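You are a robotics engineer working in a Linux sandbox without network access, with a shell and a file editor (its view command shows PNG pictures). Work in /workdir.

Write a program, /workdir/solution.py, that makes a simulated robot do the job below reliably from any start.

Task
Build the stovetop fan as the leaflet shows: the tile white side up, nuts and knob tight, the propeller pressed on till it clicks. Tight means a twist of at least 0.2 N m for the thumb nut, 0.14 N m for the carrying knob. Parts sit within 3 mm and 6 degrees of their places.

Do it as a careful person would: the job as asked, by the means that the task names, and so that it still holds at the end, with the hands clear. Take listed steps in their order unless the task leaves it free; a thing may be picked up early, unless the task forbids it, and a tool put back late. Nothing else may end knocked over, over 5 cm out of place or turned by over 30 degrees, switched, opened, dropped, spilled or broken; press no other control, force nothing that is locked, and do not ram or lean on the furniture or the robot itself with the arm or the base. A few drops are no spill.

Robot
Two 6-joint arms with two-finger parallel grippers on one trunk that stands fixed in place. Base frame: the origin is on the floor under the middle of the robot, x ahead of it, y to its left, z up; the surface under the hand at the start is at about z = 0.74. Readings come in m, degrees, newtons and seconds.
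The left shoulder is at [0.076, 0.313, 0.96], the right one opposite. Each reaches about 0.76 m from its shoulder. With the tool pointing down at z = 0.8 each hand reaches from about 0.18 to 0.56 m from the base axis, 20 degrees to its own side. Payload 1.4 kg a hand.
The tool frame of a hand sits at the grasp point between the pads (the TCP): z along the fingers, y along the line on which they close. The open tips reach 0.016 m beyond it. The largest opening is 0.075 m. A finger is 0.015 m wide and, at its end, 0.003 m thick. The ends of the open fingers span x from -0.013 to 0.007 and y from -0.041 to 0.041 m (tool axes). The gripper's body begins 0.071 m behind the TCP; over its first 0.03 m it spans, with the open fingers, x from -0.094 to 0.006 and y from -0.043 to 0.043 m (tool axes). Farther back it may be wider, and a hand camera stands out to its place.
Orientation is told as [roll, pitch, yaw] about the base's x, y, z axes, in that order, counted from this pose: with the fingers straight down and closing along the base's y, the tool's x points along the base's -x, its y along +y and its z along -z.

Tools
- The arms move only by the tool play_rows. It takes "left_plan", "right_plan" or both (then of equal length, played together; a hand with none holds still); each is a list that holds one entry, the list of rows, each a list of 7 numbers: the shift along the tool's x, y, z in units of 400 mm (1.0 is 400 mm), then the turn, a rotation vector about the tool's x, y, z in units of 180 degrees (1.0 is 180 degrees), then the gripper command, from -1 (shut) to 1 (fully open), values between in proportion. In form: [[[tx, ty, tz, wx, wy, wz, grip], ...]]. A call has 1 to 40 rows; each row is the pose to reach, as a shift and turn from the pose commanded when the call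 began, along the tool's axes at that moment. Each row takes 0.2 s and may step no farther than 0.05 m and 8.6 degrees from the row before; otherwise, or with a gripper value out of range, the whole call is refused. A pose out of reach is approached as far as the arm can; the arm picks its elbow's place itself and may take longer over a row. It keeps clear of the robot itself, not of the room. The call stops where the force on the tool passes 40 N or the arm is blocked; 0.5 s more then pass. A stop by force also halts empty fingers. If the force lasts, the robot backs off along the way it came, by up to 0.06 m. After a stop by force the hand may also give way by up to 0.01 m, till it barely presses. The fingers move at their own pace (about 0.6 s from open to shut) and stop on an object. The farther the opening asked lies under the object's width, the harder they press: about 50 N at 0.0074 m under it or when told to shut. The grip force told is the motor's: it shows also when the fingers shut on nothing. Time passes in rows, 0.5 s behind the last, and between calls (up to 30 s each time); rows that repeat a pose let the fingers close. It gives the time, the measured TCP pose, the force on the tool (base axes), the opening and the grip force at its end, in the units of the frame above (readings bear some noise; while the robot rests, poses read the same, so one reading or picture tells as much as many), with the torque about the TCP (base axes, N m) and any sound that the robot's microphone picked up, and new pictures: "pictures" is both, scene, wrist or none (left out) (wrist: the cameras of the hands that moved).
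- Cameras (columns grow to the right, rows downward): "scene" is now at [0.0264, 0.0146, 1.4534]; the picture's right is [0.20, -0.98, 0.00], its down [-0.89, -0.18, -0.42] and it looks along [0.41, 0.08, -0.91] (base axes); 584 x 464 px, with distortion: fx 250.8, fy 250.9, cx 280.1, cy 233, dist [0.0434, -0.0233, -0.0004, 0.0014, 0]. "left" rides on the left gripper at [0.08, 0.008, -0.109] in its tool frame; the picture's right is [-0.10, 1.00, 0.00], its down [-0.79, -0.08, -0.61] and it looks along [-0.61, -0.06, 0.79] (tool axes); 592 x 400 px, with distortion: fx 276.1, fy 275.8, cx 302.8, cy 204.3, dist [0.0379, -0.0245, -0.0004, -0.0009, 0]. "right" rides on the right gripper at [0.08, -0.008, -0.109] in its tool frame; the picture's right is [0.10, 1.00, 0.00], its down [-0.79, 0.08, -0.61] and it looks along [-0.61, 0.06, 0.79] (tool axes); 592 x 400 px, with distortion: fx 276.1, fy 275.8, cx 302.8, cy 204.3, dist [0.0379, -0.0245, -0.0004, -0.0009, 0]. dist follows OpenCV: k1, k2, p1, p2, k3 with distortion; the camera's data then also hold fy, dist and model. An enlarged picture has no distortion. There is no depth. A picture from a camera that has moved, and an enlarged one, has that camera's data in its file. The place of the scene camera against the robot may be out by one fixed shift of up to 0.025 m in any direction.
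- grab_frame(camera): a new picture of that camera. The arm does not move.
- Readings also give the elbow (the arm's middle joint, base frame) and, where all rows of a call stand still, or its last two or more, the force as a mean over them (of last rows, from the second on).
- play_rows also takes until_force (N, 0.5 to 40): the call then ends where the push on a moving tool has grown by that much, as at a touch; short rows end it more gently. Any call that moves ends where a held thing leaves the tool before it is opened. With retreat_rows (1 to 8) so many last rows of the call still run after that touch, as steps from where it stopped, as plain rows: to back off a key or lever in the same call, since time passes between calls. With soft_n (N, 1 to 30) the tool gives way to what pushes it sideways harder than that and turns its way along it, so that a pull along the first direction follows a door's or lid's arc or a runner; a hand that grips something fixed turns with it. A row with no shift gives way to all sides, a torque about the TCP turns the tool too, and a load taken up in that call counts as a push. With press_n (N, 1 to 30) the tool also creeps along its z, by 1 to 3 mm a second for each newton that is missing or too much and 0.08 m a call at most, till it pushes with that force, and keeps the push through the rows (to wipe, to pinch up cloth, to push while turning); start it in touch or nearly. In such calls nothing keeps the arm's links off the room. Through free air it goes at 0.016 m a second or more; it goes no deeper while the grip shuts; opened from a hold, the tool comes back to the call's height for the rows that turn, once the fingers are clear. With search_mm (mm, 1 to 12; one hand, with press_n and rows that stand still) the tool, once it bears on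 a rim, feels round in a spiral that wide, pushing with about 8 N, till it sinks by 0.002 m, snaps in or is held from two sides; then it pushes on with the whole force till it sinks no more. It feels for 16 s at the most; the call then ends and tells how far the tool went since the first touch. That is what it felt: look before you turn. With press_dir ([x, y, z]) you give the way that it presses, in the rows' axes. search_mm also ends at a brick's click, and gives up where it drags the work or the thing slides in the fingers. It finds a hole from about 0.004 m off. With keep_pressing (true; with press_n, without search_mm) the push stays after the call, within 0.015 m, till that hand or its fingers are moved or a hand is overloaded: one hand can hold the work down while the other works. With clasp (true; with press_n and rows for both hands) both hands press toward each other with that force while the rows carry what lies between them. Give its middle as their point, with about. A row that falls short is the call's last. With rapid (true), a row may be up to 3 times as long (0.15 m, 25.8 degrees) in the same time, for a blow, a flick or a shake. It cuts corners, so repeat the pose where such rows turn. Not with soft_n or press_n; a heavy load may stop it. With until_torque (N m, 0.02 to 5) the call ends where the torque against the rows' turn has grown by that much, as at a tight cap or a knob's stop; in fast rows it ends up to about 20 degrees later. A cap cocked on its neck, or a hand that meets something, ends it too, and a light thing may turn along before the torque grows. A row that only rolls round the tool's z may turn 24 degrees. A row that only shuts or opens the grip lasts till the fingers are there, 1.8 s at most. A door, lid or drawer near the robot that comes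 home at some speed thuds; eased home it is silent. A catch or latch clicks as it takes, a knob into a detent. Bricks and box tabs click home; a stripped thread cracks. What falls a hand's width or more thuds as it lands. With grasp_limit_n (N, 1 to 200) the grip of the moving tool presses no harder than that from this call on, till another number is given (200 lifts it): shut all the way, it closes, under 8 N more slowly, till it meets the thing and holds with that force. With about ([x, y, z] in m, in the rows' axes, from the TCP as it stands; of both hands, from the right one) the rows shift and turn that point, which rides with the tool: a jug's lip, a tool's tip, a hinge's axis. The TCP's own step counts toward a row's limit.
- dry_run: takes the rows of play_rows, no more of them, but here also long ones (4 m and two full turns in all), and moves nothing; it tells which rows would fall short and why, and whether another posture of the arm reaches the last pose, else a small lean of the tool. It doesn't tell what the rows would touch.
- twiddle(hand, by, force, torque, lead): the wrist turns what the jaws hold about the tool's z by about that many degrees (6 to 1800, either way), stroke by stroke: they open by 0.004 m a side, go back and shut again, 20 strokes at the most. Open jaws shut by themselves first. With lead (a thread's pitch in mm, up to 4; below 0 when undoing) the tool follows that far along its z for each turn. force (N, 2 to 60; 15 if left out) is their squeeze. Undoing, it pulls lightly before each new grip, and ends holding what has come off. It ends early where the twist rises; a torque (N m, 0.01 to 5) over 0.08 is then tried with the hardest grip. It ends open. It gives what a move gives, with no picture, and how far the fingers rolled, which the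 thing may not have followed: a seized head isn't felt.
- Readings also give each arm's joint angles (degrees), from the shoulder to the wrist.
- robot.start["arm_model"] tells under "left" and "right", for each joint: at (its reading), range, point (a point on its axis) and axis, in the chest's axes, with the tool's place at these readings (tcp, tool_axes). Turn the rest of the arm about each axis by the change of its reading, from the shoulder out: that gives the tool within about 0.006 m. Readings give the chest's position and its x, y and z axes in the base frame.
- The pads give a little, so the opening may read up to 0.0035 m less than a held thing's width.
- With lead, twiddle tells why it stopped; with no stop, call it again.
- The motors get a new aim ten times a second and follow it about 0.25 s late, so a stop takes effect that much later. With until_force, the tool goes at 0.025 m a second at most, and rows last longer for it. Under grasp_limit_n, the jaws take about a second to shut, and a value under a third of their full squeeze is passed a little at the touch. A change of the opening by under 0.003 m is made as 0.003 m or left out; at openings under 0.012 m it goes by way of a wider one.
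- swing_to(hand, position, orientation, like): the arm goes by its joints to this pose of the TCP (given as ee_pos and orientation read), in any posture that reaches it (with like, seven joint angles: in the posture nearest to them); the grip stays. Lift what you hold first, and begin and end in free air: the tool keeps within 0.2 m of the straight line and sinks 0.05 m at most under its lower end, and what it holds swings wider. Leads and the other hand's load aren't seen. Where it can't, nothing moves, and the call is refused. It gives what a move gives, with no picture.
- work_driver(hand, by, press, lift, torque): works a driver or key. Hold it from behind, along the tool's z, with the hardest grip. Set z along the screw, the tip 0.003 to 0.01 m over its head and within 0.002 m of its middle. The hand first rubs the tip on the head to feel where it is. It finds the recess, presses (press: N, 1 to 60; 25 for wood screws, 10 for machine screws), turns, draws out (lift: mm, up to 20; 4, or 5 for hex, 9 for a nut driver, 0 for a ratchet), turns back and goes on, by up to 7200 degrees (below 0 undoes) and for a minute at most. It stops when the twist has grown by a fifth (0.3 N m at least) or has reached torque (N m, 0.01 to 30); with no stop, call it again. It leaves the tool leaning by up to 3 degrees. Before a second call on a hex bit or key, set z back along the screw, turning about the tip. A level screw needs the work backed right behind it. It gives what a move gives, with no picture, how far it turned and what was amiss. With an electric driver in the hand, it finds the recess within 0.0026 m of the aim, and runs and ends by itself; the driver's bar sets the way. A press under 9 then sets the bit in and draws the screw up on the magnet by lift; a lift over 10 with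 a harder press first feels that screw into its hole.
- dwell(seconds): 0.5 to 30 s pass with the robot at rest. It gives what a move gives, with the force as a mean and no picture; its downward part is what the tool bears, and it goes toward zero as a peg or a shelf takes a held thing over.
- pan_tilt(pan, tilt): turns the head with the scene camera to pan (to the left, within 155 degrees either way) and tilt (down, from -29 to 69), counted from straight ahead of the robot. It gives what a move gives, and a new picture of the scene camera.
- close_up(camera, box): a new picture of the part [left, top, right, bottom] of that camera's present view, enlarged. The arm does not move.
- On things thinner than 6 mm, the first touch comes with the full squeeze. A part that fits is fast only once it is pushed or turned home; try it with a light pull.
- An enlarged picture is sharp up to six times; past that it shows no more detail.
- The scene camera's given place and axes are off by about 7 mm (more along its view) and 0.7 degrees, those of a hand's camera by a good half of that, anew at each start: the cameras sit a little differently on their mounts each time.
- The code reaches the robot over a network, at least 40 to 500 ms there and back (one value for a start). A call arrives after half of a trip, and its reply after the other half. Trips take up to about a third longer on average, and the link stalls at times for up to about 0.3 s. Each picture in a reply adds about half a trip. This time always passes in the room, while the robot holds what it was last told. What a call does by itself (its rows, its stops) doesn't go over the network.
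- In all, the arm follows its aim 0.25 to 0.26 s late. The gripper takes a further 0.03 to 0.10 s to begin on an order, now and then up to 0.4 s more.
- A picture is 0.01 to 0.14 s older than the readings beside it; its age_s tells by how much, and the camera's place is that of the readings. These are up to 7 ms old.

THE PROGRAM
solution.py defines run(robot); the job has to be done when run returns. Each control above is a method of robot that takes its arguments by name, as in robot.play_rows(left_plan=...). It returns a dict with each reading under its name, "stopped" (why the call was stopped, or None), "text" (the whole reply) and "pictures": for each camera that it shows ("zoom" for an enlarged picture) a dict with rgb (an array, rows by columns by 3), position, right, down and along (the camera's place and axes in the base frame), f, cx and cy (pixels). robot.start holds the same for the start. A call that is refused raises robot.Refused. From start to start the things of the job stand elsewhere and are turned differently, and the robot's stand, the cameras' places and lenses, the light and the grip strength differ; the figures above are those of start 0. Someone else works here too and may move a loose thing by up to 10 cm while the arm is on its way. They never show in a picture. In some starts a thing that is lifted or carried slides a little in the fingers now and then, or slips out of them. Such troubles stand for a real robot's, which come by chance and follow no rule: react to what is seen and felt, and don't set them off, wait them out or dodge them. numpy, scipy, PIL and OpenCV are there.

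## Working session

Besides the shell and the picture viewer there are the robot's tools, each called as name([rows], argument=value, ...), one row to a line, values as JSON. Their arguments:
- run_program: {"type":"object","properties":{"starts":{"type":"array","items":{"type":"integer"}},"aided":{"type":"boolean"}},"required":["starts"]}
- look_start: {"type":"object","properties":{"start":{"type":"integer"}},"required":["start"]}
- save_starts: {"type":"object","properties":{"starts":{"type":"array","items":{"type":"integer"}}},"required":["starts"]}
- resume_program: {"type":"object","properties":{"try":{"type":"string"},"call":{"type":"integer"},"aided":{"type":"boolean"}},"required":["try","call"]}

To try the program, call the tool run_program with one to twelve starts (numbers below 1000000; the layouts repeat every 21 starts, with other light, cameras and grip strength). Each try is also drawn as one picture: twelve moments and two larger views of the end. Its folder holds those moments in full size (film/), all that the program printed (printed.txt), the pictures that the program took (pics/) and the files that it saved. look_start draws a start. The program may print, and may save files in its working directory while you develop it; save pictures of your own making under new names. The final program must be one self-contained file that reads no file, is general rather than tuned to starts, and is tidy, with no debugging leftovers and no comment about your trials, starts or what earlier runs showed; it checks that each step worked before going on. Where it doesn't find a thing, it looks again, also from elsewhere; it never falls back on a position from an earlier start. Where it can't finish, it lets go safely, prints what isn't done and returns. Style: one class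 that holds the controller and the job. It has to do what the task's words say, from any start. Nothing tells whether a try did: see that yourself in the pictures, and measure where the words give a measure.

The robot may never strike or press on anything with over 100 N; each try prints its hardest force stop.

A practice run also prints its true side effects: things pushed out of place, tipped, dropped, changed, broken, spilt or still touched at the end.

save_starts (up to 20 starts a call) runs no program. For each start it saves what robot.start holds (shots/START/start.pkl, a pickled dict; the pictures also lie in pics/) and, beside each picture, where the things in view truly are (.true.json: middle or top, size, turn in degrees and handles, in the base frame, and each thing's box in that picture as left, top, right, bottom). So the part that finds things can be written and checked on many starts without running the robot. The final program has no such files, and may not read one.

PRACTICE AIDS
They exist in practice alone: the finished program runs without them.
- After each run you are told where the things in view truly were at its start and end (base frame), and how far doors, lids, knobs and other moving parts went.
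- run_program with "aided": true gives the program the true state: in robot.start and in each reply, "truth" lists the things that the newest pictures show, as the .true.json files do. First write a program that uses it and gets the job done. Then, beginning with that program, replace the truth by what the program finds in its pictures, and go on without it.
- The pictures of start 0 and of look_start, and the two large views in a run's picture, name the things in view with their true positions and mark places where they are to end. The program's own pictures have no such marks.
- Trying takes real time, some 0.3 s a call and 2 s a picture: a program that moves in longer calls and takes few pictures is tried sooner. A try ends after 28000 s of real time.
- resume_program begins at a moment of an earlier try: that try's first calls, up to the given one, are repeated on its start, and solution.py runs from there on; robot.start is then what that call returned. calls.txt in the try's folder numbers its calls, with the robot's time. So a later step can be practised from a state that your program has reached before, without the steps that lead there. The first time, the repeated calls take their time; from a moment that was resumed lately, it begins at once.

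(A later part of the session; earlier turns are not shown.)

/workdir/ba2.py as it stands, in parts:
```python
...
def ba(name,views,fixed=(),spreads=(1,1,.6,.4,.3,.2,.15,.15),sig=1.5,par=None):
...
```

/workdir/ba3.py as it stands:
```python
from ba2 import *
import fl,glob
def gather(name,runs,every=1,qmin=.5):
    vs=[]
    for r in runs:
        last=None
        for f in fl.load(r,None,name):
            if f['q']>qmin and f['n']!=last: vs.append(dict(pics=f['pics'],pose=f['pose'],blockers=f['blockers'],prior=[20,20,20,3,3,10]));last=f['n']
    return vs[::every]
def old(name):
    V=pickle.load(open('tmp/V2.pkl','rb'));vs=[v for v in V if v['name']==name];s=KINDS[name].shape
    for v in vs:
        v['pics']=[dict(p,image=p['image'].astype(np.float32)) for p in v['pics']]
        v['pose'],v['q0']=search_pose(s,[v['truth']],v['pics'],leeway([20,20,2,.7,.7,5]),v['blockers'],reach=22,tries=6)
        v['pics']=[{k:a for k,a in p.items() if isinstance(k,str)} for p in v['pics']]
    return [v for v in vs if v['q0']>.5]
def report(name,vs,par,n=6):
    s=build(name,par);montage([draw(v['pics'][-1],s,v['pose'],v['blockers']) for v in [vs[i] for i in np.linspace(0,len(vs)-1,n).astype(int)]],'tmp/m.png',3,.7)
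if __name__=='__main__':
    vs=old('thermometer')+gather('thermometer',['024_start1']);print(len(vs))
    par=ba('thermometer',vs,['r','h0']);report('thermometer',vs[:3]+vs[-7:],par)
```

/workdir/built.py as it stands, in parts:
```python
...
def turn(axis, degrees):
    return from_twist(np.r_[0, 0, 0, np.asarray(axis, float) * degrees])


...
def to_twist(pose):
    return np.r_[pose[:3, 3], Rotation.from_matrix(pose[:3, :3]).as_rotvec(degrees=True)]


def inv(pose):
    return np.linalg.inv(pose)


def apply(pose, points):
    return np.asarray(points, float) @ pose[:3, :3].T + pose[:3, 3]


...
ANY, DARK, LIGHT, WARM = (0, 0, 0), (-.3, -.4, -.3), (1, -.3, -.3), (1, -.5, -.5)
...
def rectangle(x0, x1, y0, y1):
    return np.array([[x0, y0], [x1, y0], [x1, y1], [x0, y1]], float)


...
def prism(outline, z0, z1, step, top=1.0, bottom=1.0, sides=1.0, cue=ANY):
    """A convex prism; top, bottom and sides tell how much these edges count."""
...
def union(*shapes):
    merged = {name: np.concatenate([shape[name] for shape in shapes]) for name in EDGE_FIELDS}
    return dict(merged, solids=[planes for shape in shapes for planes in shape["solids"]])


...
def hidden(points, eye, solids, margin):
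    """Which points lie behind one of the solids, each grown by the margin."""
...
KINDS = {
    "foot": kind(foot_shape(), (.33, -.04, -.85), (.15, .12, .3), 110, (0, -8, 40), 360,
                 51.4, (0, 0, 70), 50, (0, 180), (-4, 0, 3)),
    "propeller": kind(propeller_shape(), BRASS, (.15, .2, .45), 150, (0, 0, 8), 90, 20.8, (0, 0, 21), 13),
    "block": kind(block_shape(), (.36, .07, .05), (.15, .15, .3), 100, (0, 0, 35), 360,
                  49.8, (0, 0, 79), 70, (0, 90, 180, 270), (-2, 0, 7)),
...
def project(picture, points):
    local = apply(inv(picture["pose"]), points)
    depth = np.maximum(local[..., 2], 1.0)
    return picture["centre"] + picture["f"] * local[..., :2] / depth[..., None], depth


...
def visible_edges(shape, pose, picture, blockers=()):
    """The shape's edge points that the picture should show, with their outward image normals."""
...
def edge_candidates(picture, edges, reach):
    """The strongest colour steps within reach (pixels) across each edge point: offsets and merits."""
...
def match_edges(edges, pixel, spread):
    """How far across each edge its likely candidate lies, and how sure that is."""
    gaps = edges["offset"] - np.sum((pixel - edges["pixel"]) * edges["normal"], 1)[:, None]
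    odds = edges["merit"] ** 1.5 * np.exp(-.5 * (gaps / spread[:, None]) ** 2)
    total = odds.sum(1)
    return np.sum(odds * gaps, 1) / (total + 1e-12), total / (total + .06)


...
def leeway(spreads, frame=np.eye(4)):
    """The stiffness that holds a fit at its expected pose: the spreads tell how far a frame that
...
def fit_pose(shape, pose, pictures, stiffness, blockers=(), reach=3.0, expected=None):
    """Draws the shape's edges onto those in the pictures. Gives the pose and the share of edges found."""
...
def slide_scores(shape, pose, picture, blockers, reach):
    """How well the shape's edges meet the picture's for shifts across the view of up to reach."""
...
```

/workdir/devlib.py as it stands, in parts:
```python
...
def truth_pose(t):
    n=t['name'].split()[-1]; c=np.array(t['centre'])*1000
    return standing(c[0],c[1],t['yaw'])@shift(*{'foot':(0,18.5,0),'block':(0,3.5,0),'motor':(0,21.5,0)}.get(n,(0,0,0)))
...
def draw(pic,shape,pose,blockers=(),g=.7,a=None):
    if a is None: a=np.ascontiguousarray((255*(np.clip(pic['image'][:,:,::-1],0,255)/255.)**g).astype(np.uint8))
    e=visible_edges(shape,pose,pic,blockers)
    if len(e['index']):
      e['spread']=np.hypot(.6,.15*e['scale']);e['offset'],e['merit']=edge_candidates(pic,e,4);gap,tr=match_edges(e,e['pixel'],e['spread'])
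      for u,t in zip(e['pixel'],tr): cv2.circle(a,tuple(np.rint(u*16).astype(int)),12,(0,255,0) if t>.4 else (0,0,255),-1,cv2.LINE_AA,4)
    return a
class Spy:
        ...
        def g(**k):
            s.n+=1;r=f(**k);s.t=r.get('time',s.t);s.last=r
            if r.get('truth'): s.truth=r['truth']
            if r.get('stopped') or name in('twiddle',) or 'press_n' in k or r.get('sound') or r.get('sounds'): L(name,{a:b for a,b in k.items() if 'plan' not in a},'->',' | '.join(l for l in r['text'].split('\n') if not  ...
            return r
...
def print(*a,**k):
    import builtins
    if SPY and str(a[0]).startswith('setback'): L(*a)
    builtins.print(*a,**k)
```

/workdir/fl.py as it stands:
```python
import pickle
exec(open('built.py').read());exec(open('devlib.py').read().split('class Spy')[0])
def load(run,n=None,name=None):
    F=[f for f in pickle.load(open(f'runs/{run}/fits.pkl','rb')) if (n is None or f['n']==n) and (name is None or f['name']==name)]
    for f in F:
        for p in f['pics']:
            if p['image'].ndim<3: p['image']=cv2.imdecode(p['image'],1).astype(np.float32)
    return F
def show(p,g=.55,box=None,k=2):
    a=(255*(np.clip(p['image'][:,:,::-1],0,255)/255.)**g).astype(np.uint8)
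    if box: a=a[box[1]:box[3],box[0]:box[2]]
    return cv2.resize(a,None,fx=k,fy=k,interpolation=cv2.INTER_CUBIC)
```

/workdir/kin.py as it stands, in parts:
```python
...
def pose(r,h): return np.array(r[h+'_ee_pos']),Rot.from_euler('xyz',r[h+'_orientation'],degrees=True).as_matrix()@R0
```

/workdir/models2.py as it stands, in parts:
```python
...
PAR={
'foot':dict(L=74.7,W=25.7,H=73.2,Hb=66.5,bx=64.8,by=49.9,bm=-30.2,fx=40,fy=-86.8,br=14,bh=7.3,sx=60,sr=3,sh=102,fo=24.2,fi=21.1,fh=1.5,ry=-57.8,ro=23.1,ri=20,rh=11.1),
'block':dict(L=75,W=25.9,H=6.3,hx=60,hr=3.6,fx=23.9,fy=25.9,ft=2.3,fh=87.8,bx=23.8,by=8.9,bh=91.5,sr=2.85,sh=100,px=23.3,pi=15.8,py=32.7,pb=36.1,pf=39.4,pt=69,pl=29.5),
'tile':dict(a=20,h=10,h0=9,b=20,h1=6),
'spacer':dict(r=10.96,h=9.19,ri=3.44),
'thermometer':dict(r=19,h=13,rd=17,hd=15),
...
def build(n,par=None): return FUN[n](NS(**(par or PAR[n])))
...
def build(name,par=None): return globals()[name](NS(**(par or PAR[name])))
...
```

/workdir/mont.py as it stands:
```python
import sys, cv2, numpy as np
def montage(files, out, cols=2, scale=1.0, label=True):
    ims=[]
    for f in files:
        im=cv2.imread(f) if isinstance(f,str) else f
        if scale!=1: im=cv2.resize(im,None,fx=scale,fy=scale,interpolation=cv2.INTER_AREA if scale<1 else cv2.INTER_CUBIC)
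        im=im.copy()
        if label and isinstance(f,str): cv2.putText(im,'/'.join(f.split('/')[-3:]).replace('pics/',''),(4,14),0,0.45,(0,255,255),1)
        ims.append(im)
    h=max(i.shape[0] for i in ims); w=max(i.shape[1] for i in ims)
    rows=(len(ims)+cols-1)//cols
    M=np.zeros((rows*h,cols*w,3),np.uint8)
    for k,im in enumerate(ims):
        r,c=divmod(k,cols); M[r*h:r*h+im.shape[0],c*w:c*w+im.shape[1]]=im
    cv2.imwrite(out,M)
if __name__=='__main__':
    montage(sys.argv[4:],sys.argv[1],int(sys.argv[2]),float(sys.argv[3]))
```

View /workdir/tmp/m.png

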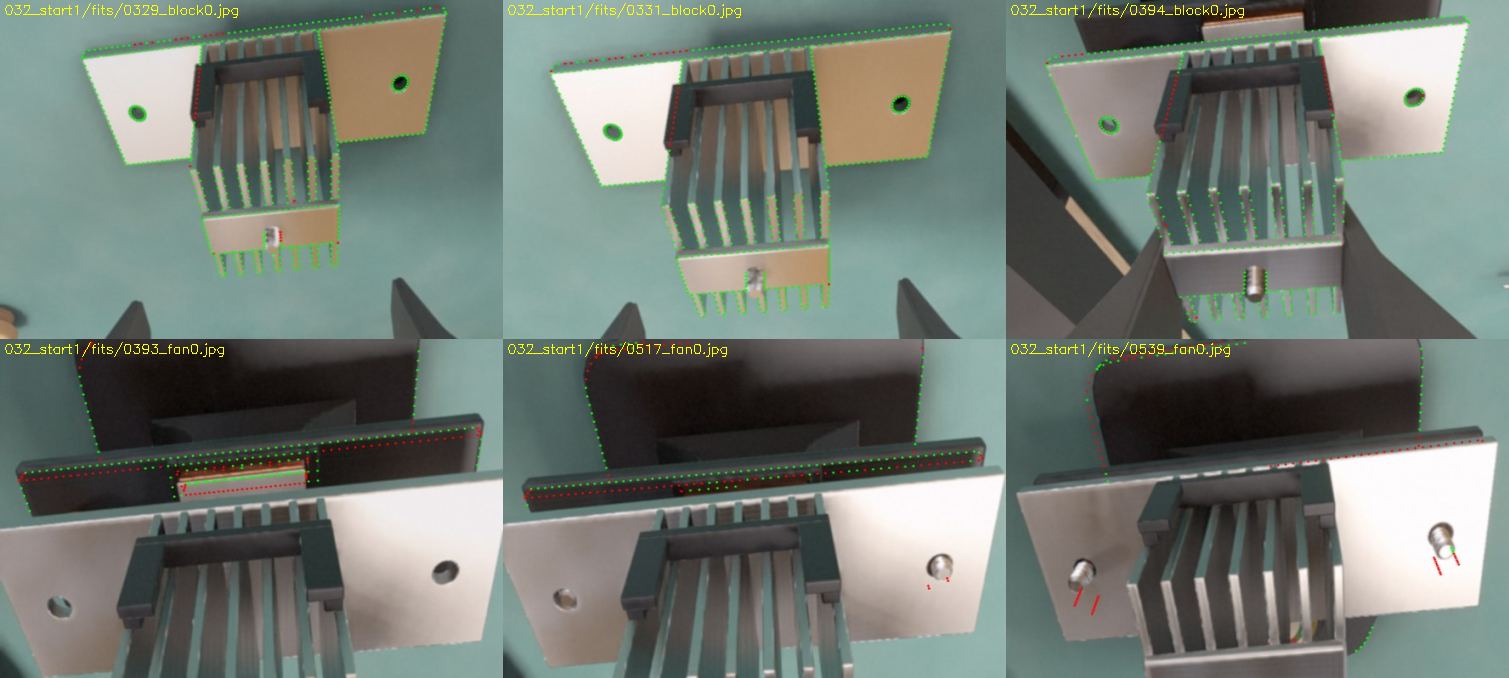

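```bash
cd /workdir && grep -E "^\[(36[5-9]|37[0-3]) " runs/032_start1/log.txt | cut -c1-170; cat > t.py <<'E'
from fl import *
from mont import montage
import time
d=pickle.load(open('runs/032_start1/spacers.pkl','rb'));S=d['foot'].shape;ims=[]
for n in (369,393):
  f=load('032_start1',n,'fan')[0];st=leeway([20,20,5,1,1,5])
  G=[f['guess']@turn(Z,y) for y in range(-9,10,3)]
  starts=sorted([s for g in G for s in slide_scores(S,g,f['pics'][0],f['blockers'],20)],key=lambda s:-s[0]);best=(0,0)
  for sc,P in starts[:12]:
    P2,q=fit_pose(S,P,f['pics'],st,f['blockers']);print(n,round(sc,3),round(q,2),to_twist(inv(f['guess'])@P2));best=max(best,(q,P2),key=lambda b:b[0])
  ims+=[draw(f['pics'][0],S,P,f['blockers']) for P in (f['guess'],best[1])]
montage(ims,'tmp/m.png',2,1)
B=KINDS['block'].shape
for n in (329,331,333):
  f=load('032_start1',n,'block')[0];print([round(fit_pose(B,f['pose']@turn(Z,a),f['pics'],leeway([3,3,3,1,1,1]),f['blockers'])[1],3) for a in (0,180)])
E
python3 t.py
```

```text
[365 566s]     mv l block d [-0.  -1.4 -8.8 10.1 -0.  -0. ] err [-0.02  0.82  1.45 -0.57  0.04 -0.03] mm [ -4.6   1.1 -13.2] F [ 3.8 -0.9 -2.7] sag [ 0.2 -0.   0.7 -0.4  
[366 566s]   fit block q=0.83 at [534.75 207.2  774.21] yaw 78.2 tilt 1.2 d [ 0.01  0.02 -0.    0.01  0.01  0.02]
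[367 575s]     mv l block d [ 34.9 -41.9  46.1   0.   -7.1 -57.7] err [-0.22  0.91  0.32 -0.08 -0.01  0.36] mm [-0.2  1.9 -6.5] F [ 1.2 -0.9 -2.2] sag [ 0.2  0.9  1.  -0.
[369 575s]   fit fan q=0.57 at [307.37  67.09 739.05] yaw -14.8 tilt 1.1 d [ 3.64 -1.67  1.32 -0.85 -0.56 -0.29]
[369 575s]   fit fan q=0.57 at [307.38  67.13 739.04] yaw -14.8 tilt 1.1 d [ 3.64 -1.63  1.32 -0.82 -0.56 -0.29]
[370 575s]   fit block q=0.81 at [301.22  72.66 859.54] yaw -13.9 tilt 1.2 d [-0.13  0.03 -0.06 -0.04  0.05 -0.05]
[370 575s] WATCH block [-5.41  2.68 36.63] tilt [ 1.7 -1.4] yaw 0.9 w 47.9 q 0.81
[371 579s]     mv l block d [-0.3 -1.2  3.6 -4.4 -0.4 -1.1] err [-0.13  0.05 -0.61  0.53 -0.3  -0.59] mm [ 0.8 -0.6  2.3] F [ 0.1 -0.8 -1.5] sag [ 0.1  0.9  0.7 -0.2 -0.3
[373 579s]   fit fan q=0.64 at [306.99  62.9  739.54] yaw -14.6 tilt 2.2 d [ 0.71 -4.19  0.45 -1.5   0.04  0.2 ]
369 0.524 0.57 [ 3.64 -1.63  1.31 -0.81 -0.56 -0.29]
369 0.441 0.43 [ 4.33 -0.35  1.38 -0.33 -0.69  1.36]
369 0.436 0.56 [ 3.48 -6.18  1.64 -1.55 -0.12 -0.53]
369 0.429 0.42 [ 3.2   1.33  0.24  0.22 -0.6  -1.5 ]
369 0.4 0.35 [ 2.61  2.75 -0.39  1.46 -0.5  -3.18]
369 0.389 0.56 [ 3.48 -6.1   1.62 -1.49 -0.11 -0.53]
369 0.387 0.39 [ 4.2  -6.1   1.89 -1.75 -0.19  1.13]
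369 0.355 0.4 [ 5.52  1.65  1.26  0.69 -1.1   3.74]
369 0.348 0.27 [ 1.74 -6.79  0.48 -0.81 -0.09 -4.59]
369 0.341 0.41 [-11.05  -5.57  -1.13  -0.46   0.35  -0.73]
369 0.336 0.29 [ 5.55 -6.77 -0.48  0.58  0.38  4.5 ]
369 0.332 0.39 [  5.61   0.59 -11.24   2.35   1.17  -1.46]
393 0.5 0.62 [-1.09  2.35 -0.65 -0.56  0.07  0.03]
393 0.472 0.64 [-1.24 -1.06 -0.79 -0.25  0.49 -0.27]
393 0.463 0.53 [-1.44 -0.17 -0.21 -2.13  0.09 -0.76]
393 0.455 0.55 [-0.89 -0.21 -0.25 -2.28  0.01  0.63]
393 0.41 0.33 [-2.36  4.22 -1.29  0.38  0.12 -3.69]
393 0.405 0.64 [-1.24 -1.07 -0.77 -0.26  0.48 -0.27]
393 0.388 0.46 [ 2.14  2.52  3.2  -1.34  0.55 -0.12]
393 0.387 0.64 [-1.24 -1.09 -0.77 -0.27  0.48 -0.27]
393 0.384 0.25 [ 1.   -5.27 -2.26 -1.03  0.93  5.27]
393 0.369 0.18 [19.65 -8.9  -0.26 -0.74  0.38 -7.84]
393 0.365 0.36 [ 0.36  4.29 -0.75  0.1  -0.2   3.69]
393 0.346 0.2 [18.4  -4.68  5.9   0.13 -0.44 -6.87]
[np.float64(0.829), np.float64(0.818)]
[np.float64(0.837), np.float64(0.829)]
[np.float64(0.83), np.float64(0.835)]
```

View /workdir/tmp/m.png

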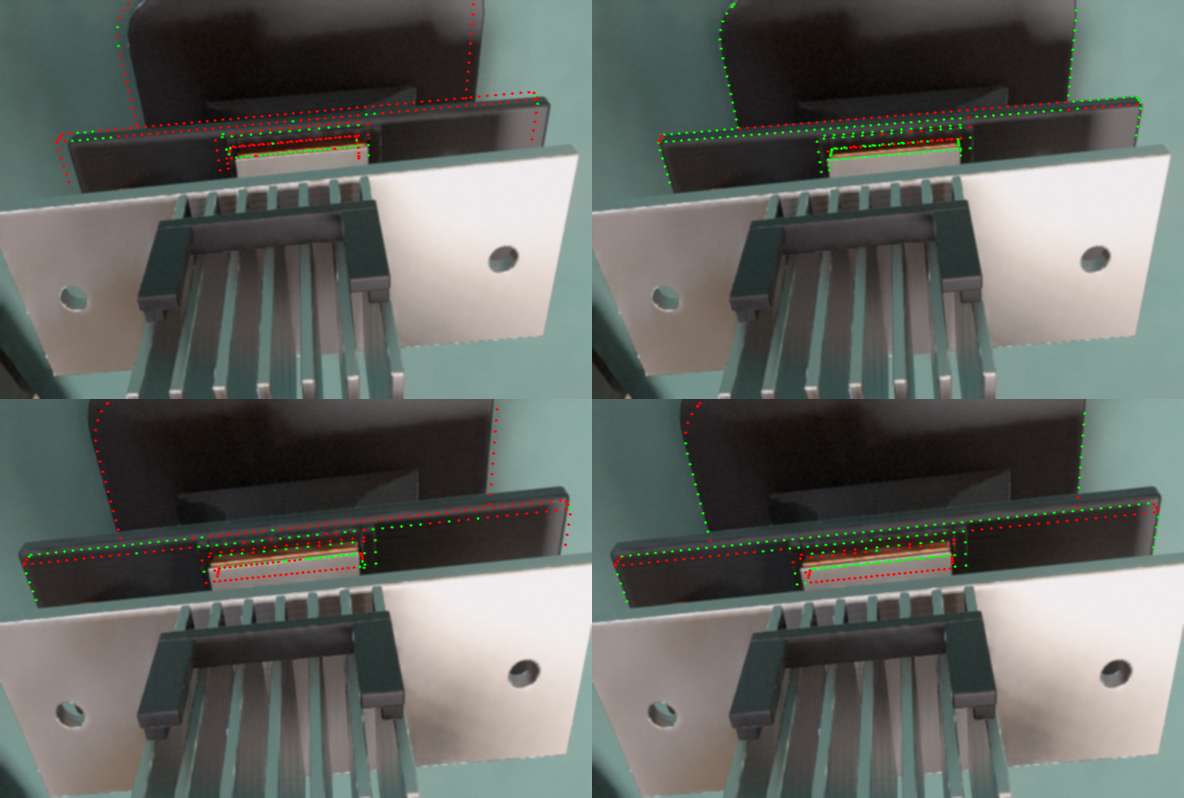

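```bash
cd /workdir && cat > t.py <<'E'
from fl import *
import glob,json,os
B=KINDS['block'].shape
POCKET=np.array([(x,y,z) for x in (-21,-18.5,18.5,21) for y,z in [(-32.8,h) for h in range(42,68,4)]+[(-31,69.1),(-28,69.1)]]+[(x,-32.8,37.7) for x in range(-20,21,4)],float)
def dark(pose,pic,blockers):
    eye=pic['pose'][:3,3];P=apply(pose,POCKET);pix=project(pic,P)[0]
    k=~hidden(POCKET,apply(inv(pose),eye),B['solids'],-.05)&~hidden(P,eye,blockers,1)&np.all((pix>0)&(pix<pic['size']-1),1)
    c,r=np.rint(pix[k]).astype(int).T;g=pic['image'].max(2)
    return g[r,c]/np.median(g)
def show1(tag,pose,pic,bl):
    v=[dark(pose@turn(Z,a),pic,bl) for a in (0,180)]
    print(tag,' | '.join(f'{len(x):2d} '+(str(np.percentile(x,[20,50,80]).round(2)) if len(x) else '') for x in v),'=>',[round(float(np.sum(np.clip((TH-x)*8,-1,1)))) for x in v])
TH=.5
for r in sorted(glob.glob('runs/01[12]_*/fits.pkl'))+sorted(glob.glob('runs/008_*/fits.pkl')):
    r=r.split('/')[1];s=r.split('start')[1]
    T=truth_pose([t for t in json.load(open(glob.glob(f'shots/{s}/pics/*scene*.true.json')[0]))['things'] if 'block' in t['name']][0])
    F=[f for f in load(r,None,'block') if np.linalg.norm((f['pose']-T)[:2,3])<30]
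    if not F: continue
    f=max(F,key=lambda f:f['q']);P=f['pose'];flip=P[:3,0]@T[:3,0]<0
    show1(r+' '+str(int(flip)),P@turn(Z,180*flip),f['pics'][0],f['blockers'])
for n in (329,331,333):
  f=load('032_start1',n,'block')[0];show1(n,f['pose']@turn(Z,180),f['pics'][0],f['blockers'])
from ba3 import old
for v in old('block')[::3]: show1(v['run'],v['pose'],v['pics'][0],v['blockers'])
E
python3 t.py
```

```text
012_start1 1 47 [0.24 0.25 0.26] |  1 [0.91 0.91 0.91] => [46, -1]
012_start5 1 47 [0.27 0.28 0.29] |  0  => [46, 0]
329 47 [0.22 0.22 0.24] |  0  => [44, 0]
331 47 [0.21 0.22 0.24] |  0  => [42, 0]
333 47 [0.22 0.22 0.24] |  0  => [43, 0]
runs/010_start1/log.pkl 47 [0.22 0.22 0.28] |  0  => [41, 0]
runs/011_start0/log.pkl  4 [0.91 0.96 1.01] |  0  => [-4, 0]
runs/011_start16/log.pkl 33 [0.17 0.19 0.26] |  1 [1.2 1.2 1.2] => [31, -1]
runs/011_start3/log.pkl 47 [0.23 0.25 0.3 ] |  0  => [31, 0]
```

```bash
cd /workdir && python3 - <<'E'
s=open('t.py').read()
s=s[:s.index('for r in sorted')]+'''from ba3 import old
for v in old('block'): show1(v['run'][5:16],v['pose'],v['pics'][0],v['blockers'])
'''
open('t.py','w').write(s)
E
python3 t.py; ls runs/008_start3 runs/011_start3; cat runs/008_start3/solution.py | tail -30
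```

```text
010_start1/ 47 [0.22 0.22 0.28] |  0  => [41, 0]
010_start1/ 47 [0.31 0.34 0.35] |  0  => [35, 0]
011_start0/  0  | 35 [0.36 0.41 0.67] => [0, 9]
011_start0/  4 [0.91 0.96 1.01] |  0  => [-4, 0]
011_start12 24 [0.43 0.46 0.48] |  1 [1.51 1.51 1.51] => [8, -1]
011_start12 47 [0.29 0.32 0.35] |  0  => [33, 0]
011_start16 33 [0.17 0.19 0.26] |  1 [1.2 1.2 1.2] => [31, -1]
011_start16  4 [0.51 0.71 0.86] | 47 [0.75 1.03 1.27] => [-2, -44]
011_start3/ 43 [0.39 0.42 0.57] |  1 [1.23 1.23 1.23] => [12, -1]
011_start3/ 47 [0.23 0.25 0.3 ] |  0  => [31, 0]
011_start5/ 47 [0.19 0.21 0.22] |  0  => [40, 0]
011_start5/ 39 [0.34 0.4  0.49] |  0  => [21, 0]
runs/008_start3:
calls.txt
film
film.png
log.pkl
pics
printed.txt
solution.py

runs/011_start3:
calls.txt
film
film.png
log.pkl
ortho.npy
pics
printed.txt
solution.py
import sys; sys.path.insert(0,'/workdir')
import numpy as np, cv2, pickle, time
from kin import *
def run(robot):
    log=[]
    for h in ('left','right'):
        sg=1 if h=='left' else -1
        robot.swing_to(hand=h,position=[.2,.3*sg,.96],orientation=list(rpy(tool(0,12))))
    for g in (1,.2,-.5):
        r=robot.play_rows(left_plan=[[[0]*6+[g]]*5],right_plan=[[[0]*6+[g]]*5])
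        for h in ('left','right'):
            w=robot.grab_frame(camera=h)['pictures'][h]
            z=robot.close_up(camera=h,box=[180,130,430,300])['pictures']['zoom']
            log.append(dict(h=h,wide=w,zoom=z,r={k:v for k,v in r.items() if k.startswith(h)}))
    pickle.dump(log,open('log.pkl','wb'))
```

```bash
cd /workdir && cat > t2.py <<'E'
exec(open('t.py').read().split('from ba3')[0])
from ba3 import old
from mont import montage
def edgeq(pose,pic,bl):
    e=visible_edges(B,pose,pic,bl);k=(e['point'][:,1]<-26.5)&(np.abs(B['tangent'][e['index'],2])<.5)
    if k.sum()<3: return 0,0
    e={n:v[k] for n,v in e.items()};e['spread']=np.hypot(.6,.3*e['scale']);e['offset'],e['merit']=edge_candidates(pic,e,2+2.2*e['spread'].max())
    tr=match_edges(e,e['pixel'],e['spread'])[1];return round(float(e['weight'].sum()),1),round(float(tr@e['weight']/e['weight'].sum()),2)
V=[(v['run'][5:16],v['pose'],v['pics'][0],v['blockers']) for v in old('block')]
for r in ('012_start1','012_start5'):
    f=max(load(r,None,'block'),key=lambda f:f['q']);V.append((r,f['pose']@turn(Z,180),f['pics'][0],f['blockers']))
ims=[]
for n,P,pic,bl in V:
    print(n,[edgeq(P@turn(Z,a),pic,bl) for a in (0,180)]);ims.append(draw(pic,B,P,bl))
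montage([ims[i] for i in (2,3,4,7,8,12)],'tmp/m.png',3,.8)
E
python3 t2.py
```

```text
010_start1/ [(45.4, 0.69), (3.4, 0.38)]
010_start1/ [(38.8, 0.53), (0, 0)]
011_start0/ [(3.6, 0.76), (42.8, 0.25)]
011_start0/ [(10.1, 0.44), (0, 0)]
011_start12 [(26.6, 0.52), (6.5, 0.2)]
011_start12 [(44.5, 0.75), (1.6, 0.79)]
011_start16 [(37.4, 0.55), (6.1, 0.11)]
011_start16 [(10.6, 0.62), (30.9, 0.26)]
011_start3/ [(42.0, 0.72), (5.0, 0.2)]
011_start3/ [(42.1, 0.71), (0, 0)]
011_start5/ [(40.4, 0.66), (4.1, 0.12)]
011_start5/ [(36.9, 0.49), (3.0, 0.22)]
012_start1 [(47.0, 0.47), (6.4, 0.11)]
012_start5 [(47.1, 0.66), (4.8, 0.3)]
```

View /workdir/tmp/m.png

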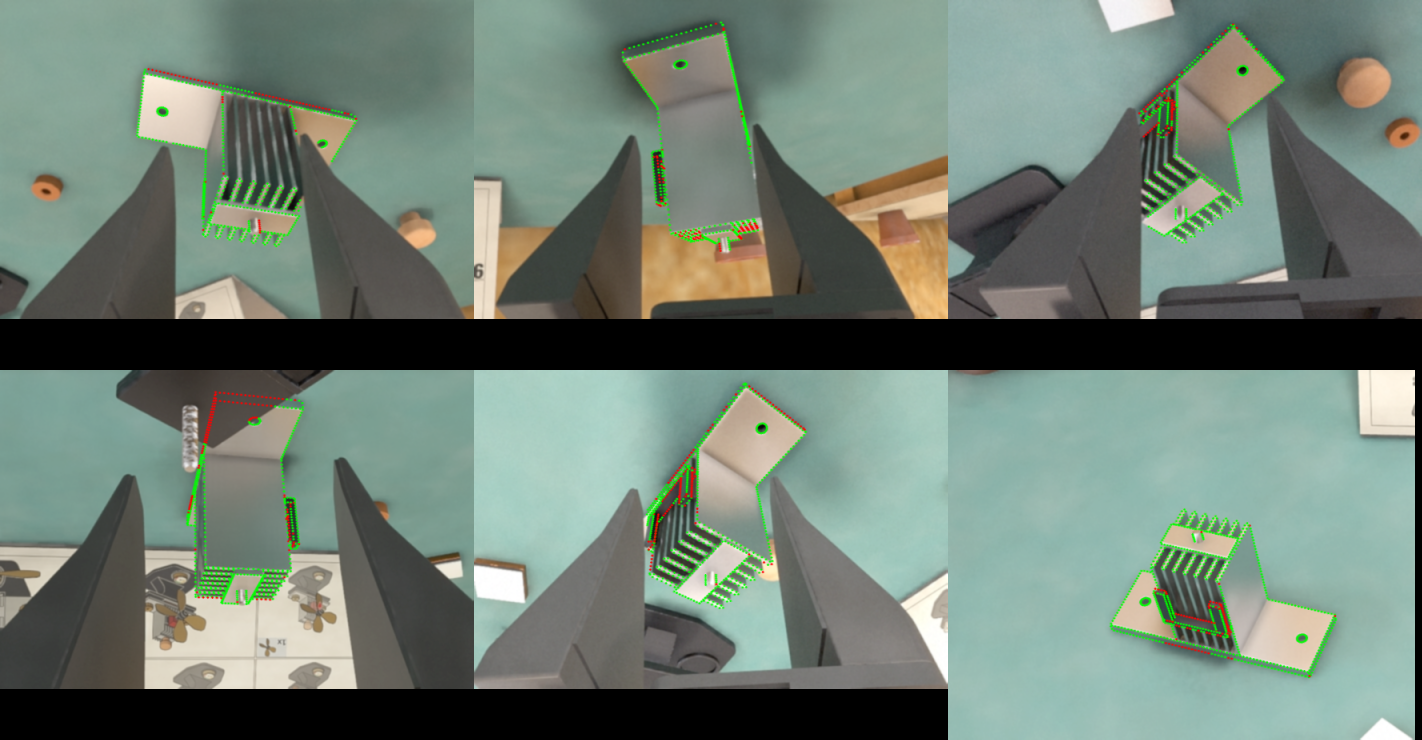

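```bash
cd /workdir && cat >> models2.py <<'E'
PAR['block']=dict(L=75,W=26,H=6.2,hx=60,hr=3.4,fx=23.9,fy=25.9,ft=2.4,fh=87.7,bx=23.8,by=9,bh=91.4,sr=2.9,sh=100,px=23.4,pi=16,py=32.7,pb=36,pf=39.4,pt=69,pl=29.5,wi=19.6,wt=69)
_block=block
def block(p):
    return union(_block(p),*[prism(rectangle(a,b,-p.pl,-p.fy),p.pf,p.wt,1.5,bottom=0,sides=0,cue=DARK) for a,b in((-p.px,-p.wi),(p.wi,p.px))])
E
cat > t.py <<'E'
from ba3 import *
vs=gather('block',['032_start1'],9,.7)[:8]+gather('block',['032_start1'],1,.7)[:3]
for v in vs: v['pose']=v['pose']@turn(Z,180)
vs=vs[5:]+old('block');print(len(vs))
par=ba('block',vs,['L'],spreads=(.7,.5,.4,.3,.2,.15,.15));s=build('block',par)
v=vs[0];p=v['pics'][0];a=draw(p,s,v['pose'],v['blockers']);cv2.imwrite('tmp/m.png',cv2.resize(np.vstack([fl.show(p,.5,None,1)[40:230,140:430],a[40:230,140:430]])[::-1,::-1],None,fx=3,fy=3,interpolation=cv2.INTER_CUBIC))
E
python3 t.py
```

```text
17
'block':dict(L=75.00,W=25.96,H=6.39,hx=60.05,hr=3.53,fx=23.89,fy=25.97,ft=2.31,fh=87.77,bx=23.81,by=8.90,bh=91.42,sr=2.30,sh=100.00,px=23.39,pi=15.95,py=32.62,pb=35.99,pf=39.48,pt=67.60,pl=29.92,wi=19.38,wt=65.62),
   sd>0.1: ['fh', 'bh', 'sh', 'pb', 'pf', 'pt', 'wi', 'wt'] q [0.59 0.68 0.74 0.85] z 751.44 34.76
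```

View /workdir/tmp/m.png

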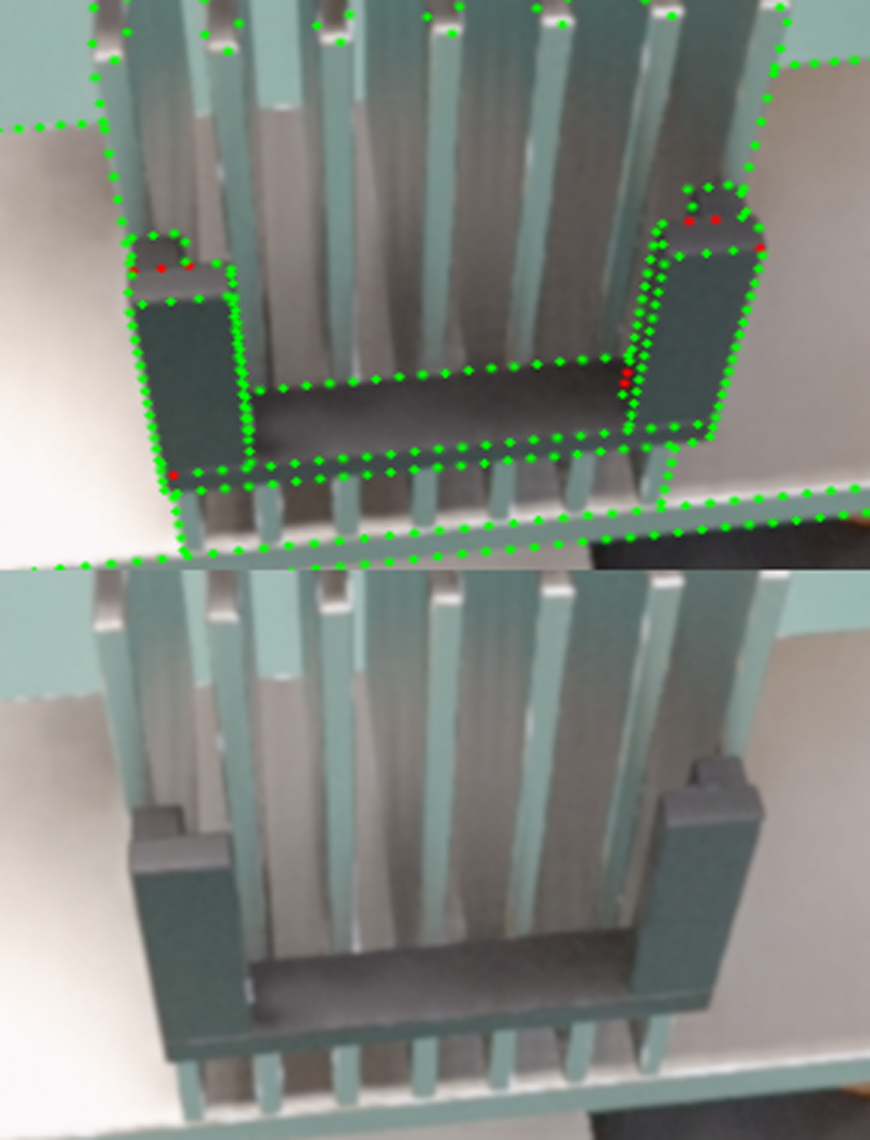

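```bash
cd /workdir && ls && wc -l src/*.py
```

```text
__pycache__
ba.py
ba2.py
ba3.py
ba_f.py
built.py
cal1.py
cal2.py
dev_a.py
dev_b.py
dev_c.py
dev_data.py
dev_servo.py
devlib.py
ed.py
feas.py
fl.py
kin.py
lg
mk.sh
mock.py
mock2.py
models2.py
models_cal.py
mont.py
pics
plot.py
runs
shots
solution.py
src
src_v1
start0
t.py
t2.py
tmp
views.py
   86 src/a_geometry.py
  142 src/b_shapes.py
   96 src/c_parts.py
  221 src/d_vision.py
   71 src/e_arms.py
   86 src/f_gripper.py
  192 src/k_motion.py
  150 src/l_looking.py
  168 src/m_handling.py
  151 src/n_fitting.py
   57 src/o_screwing.py
   33 src/p_job.py
 1453 total
```

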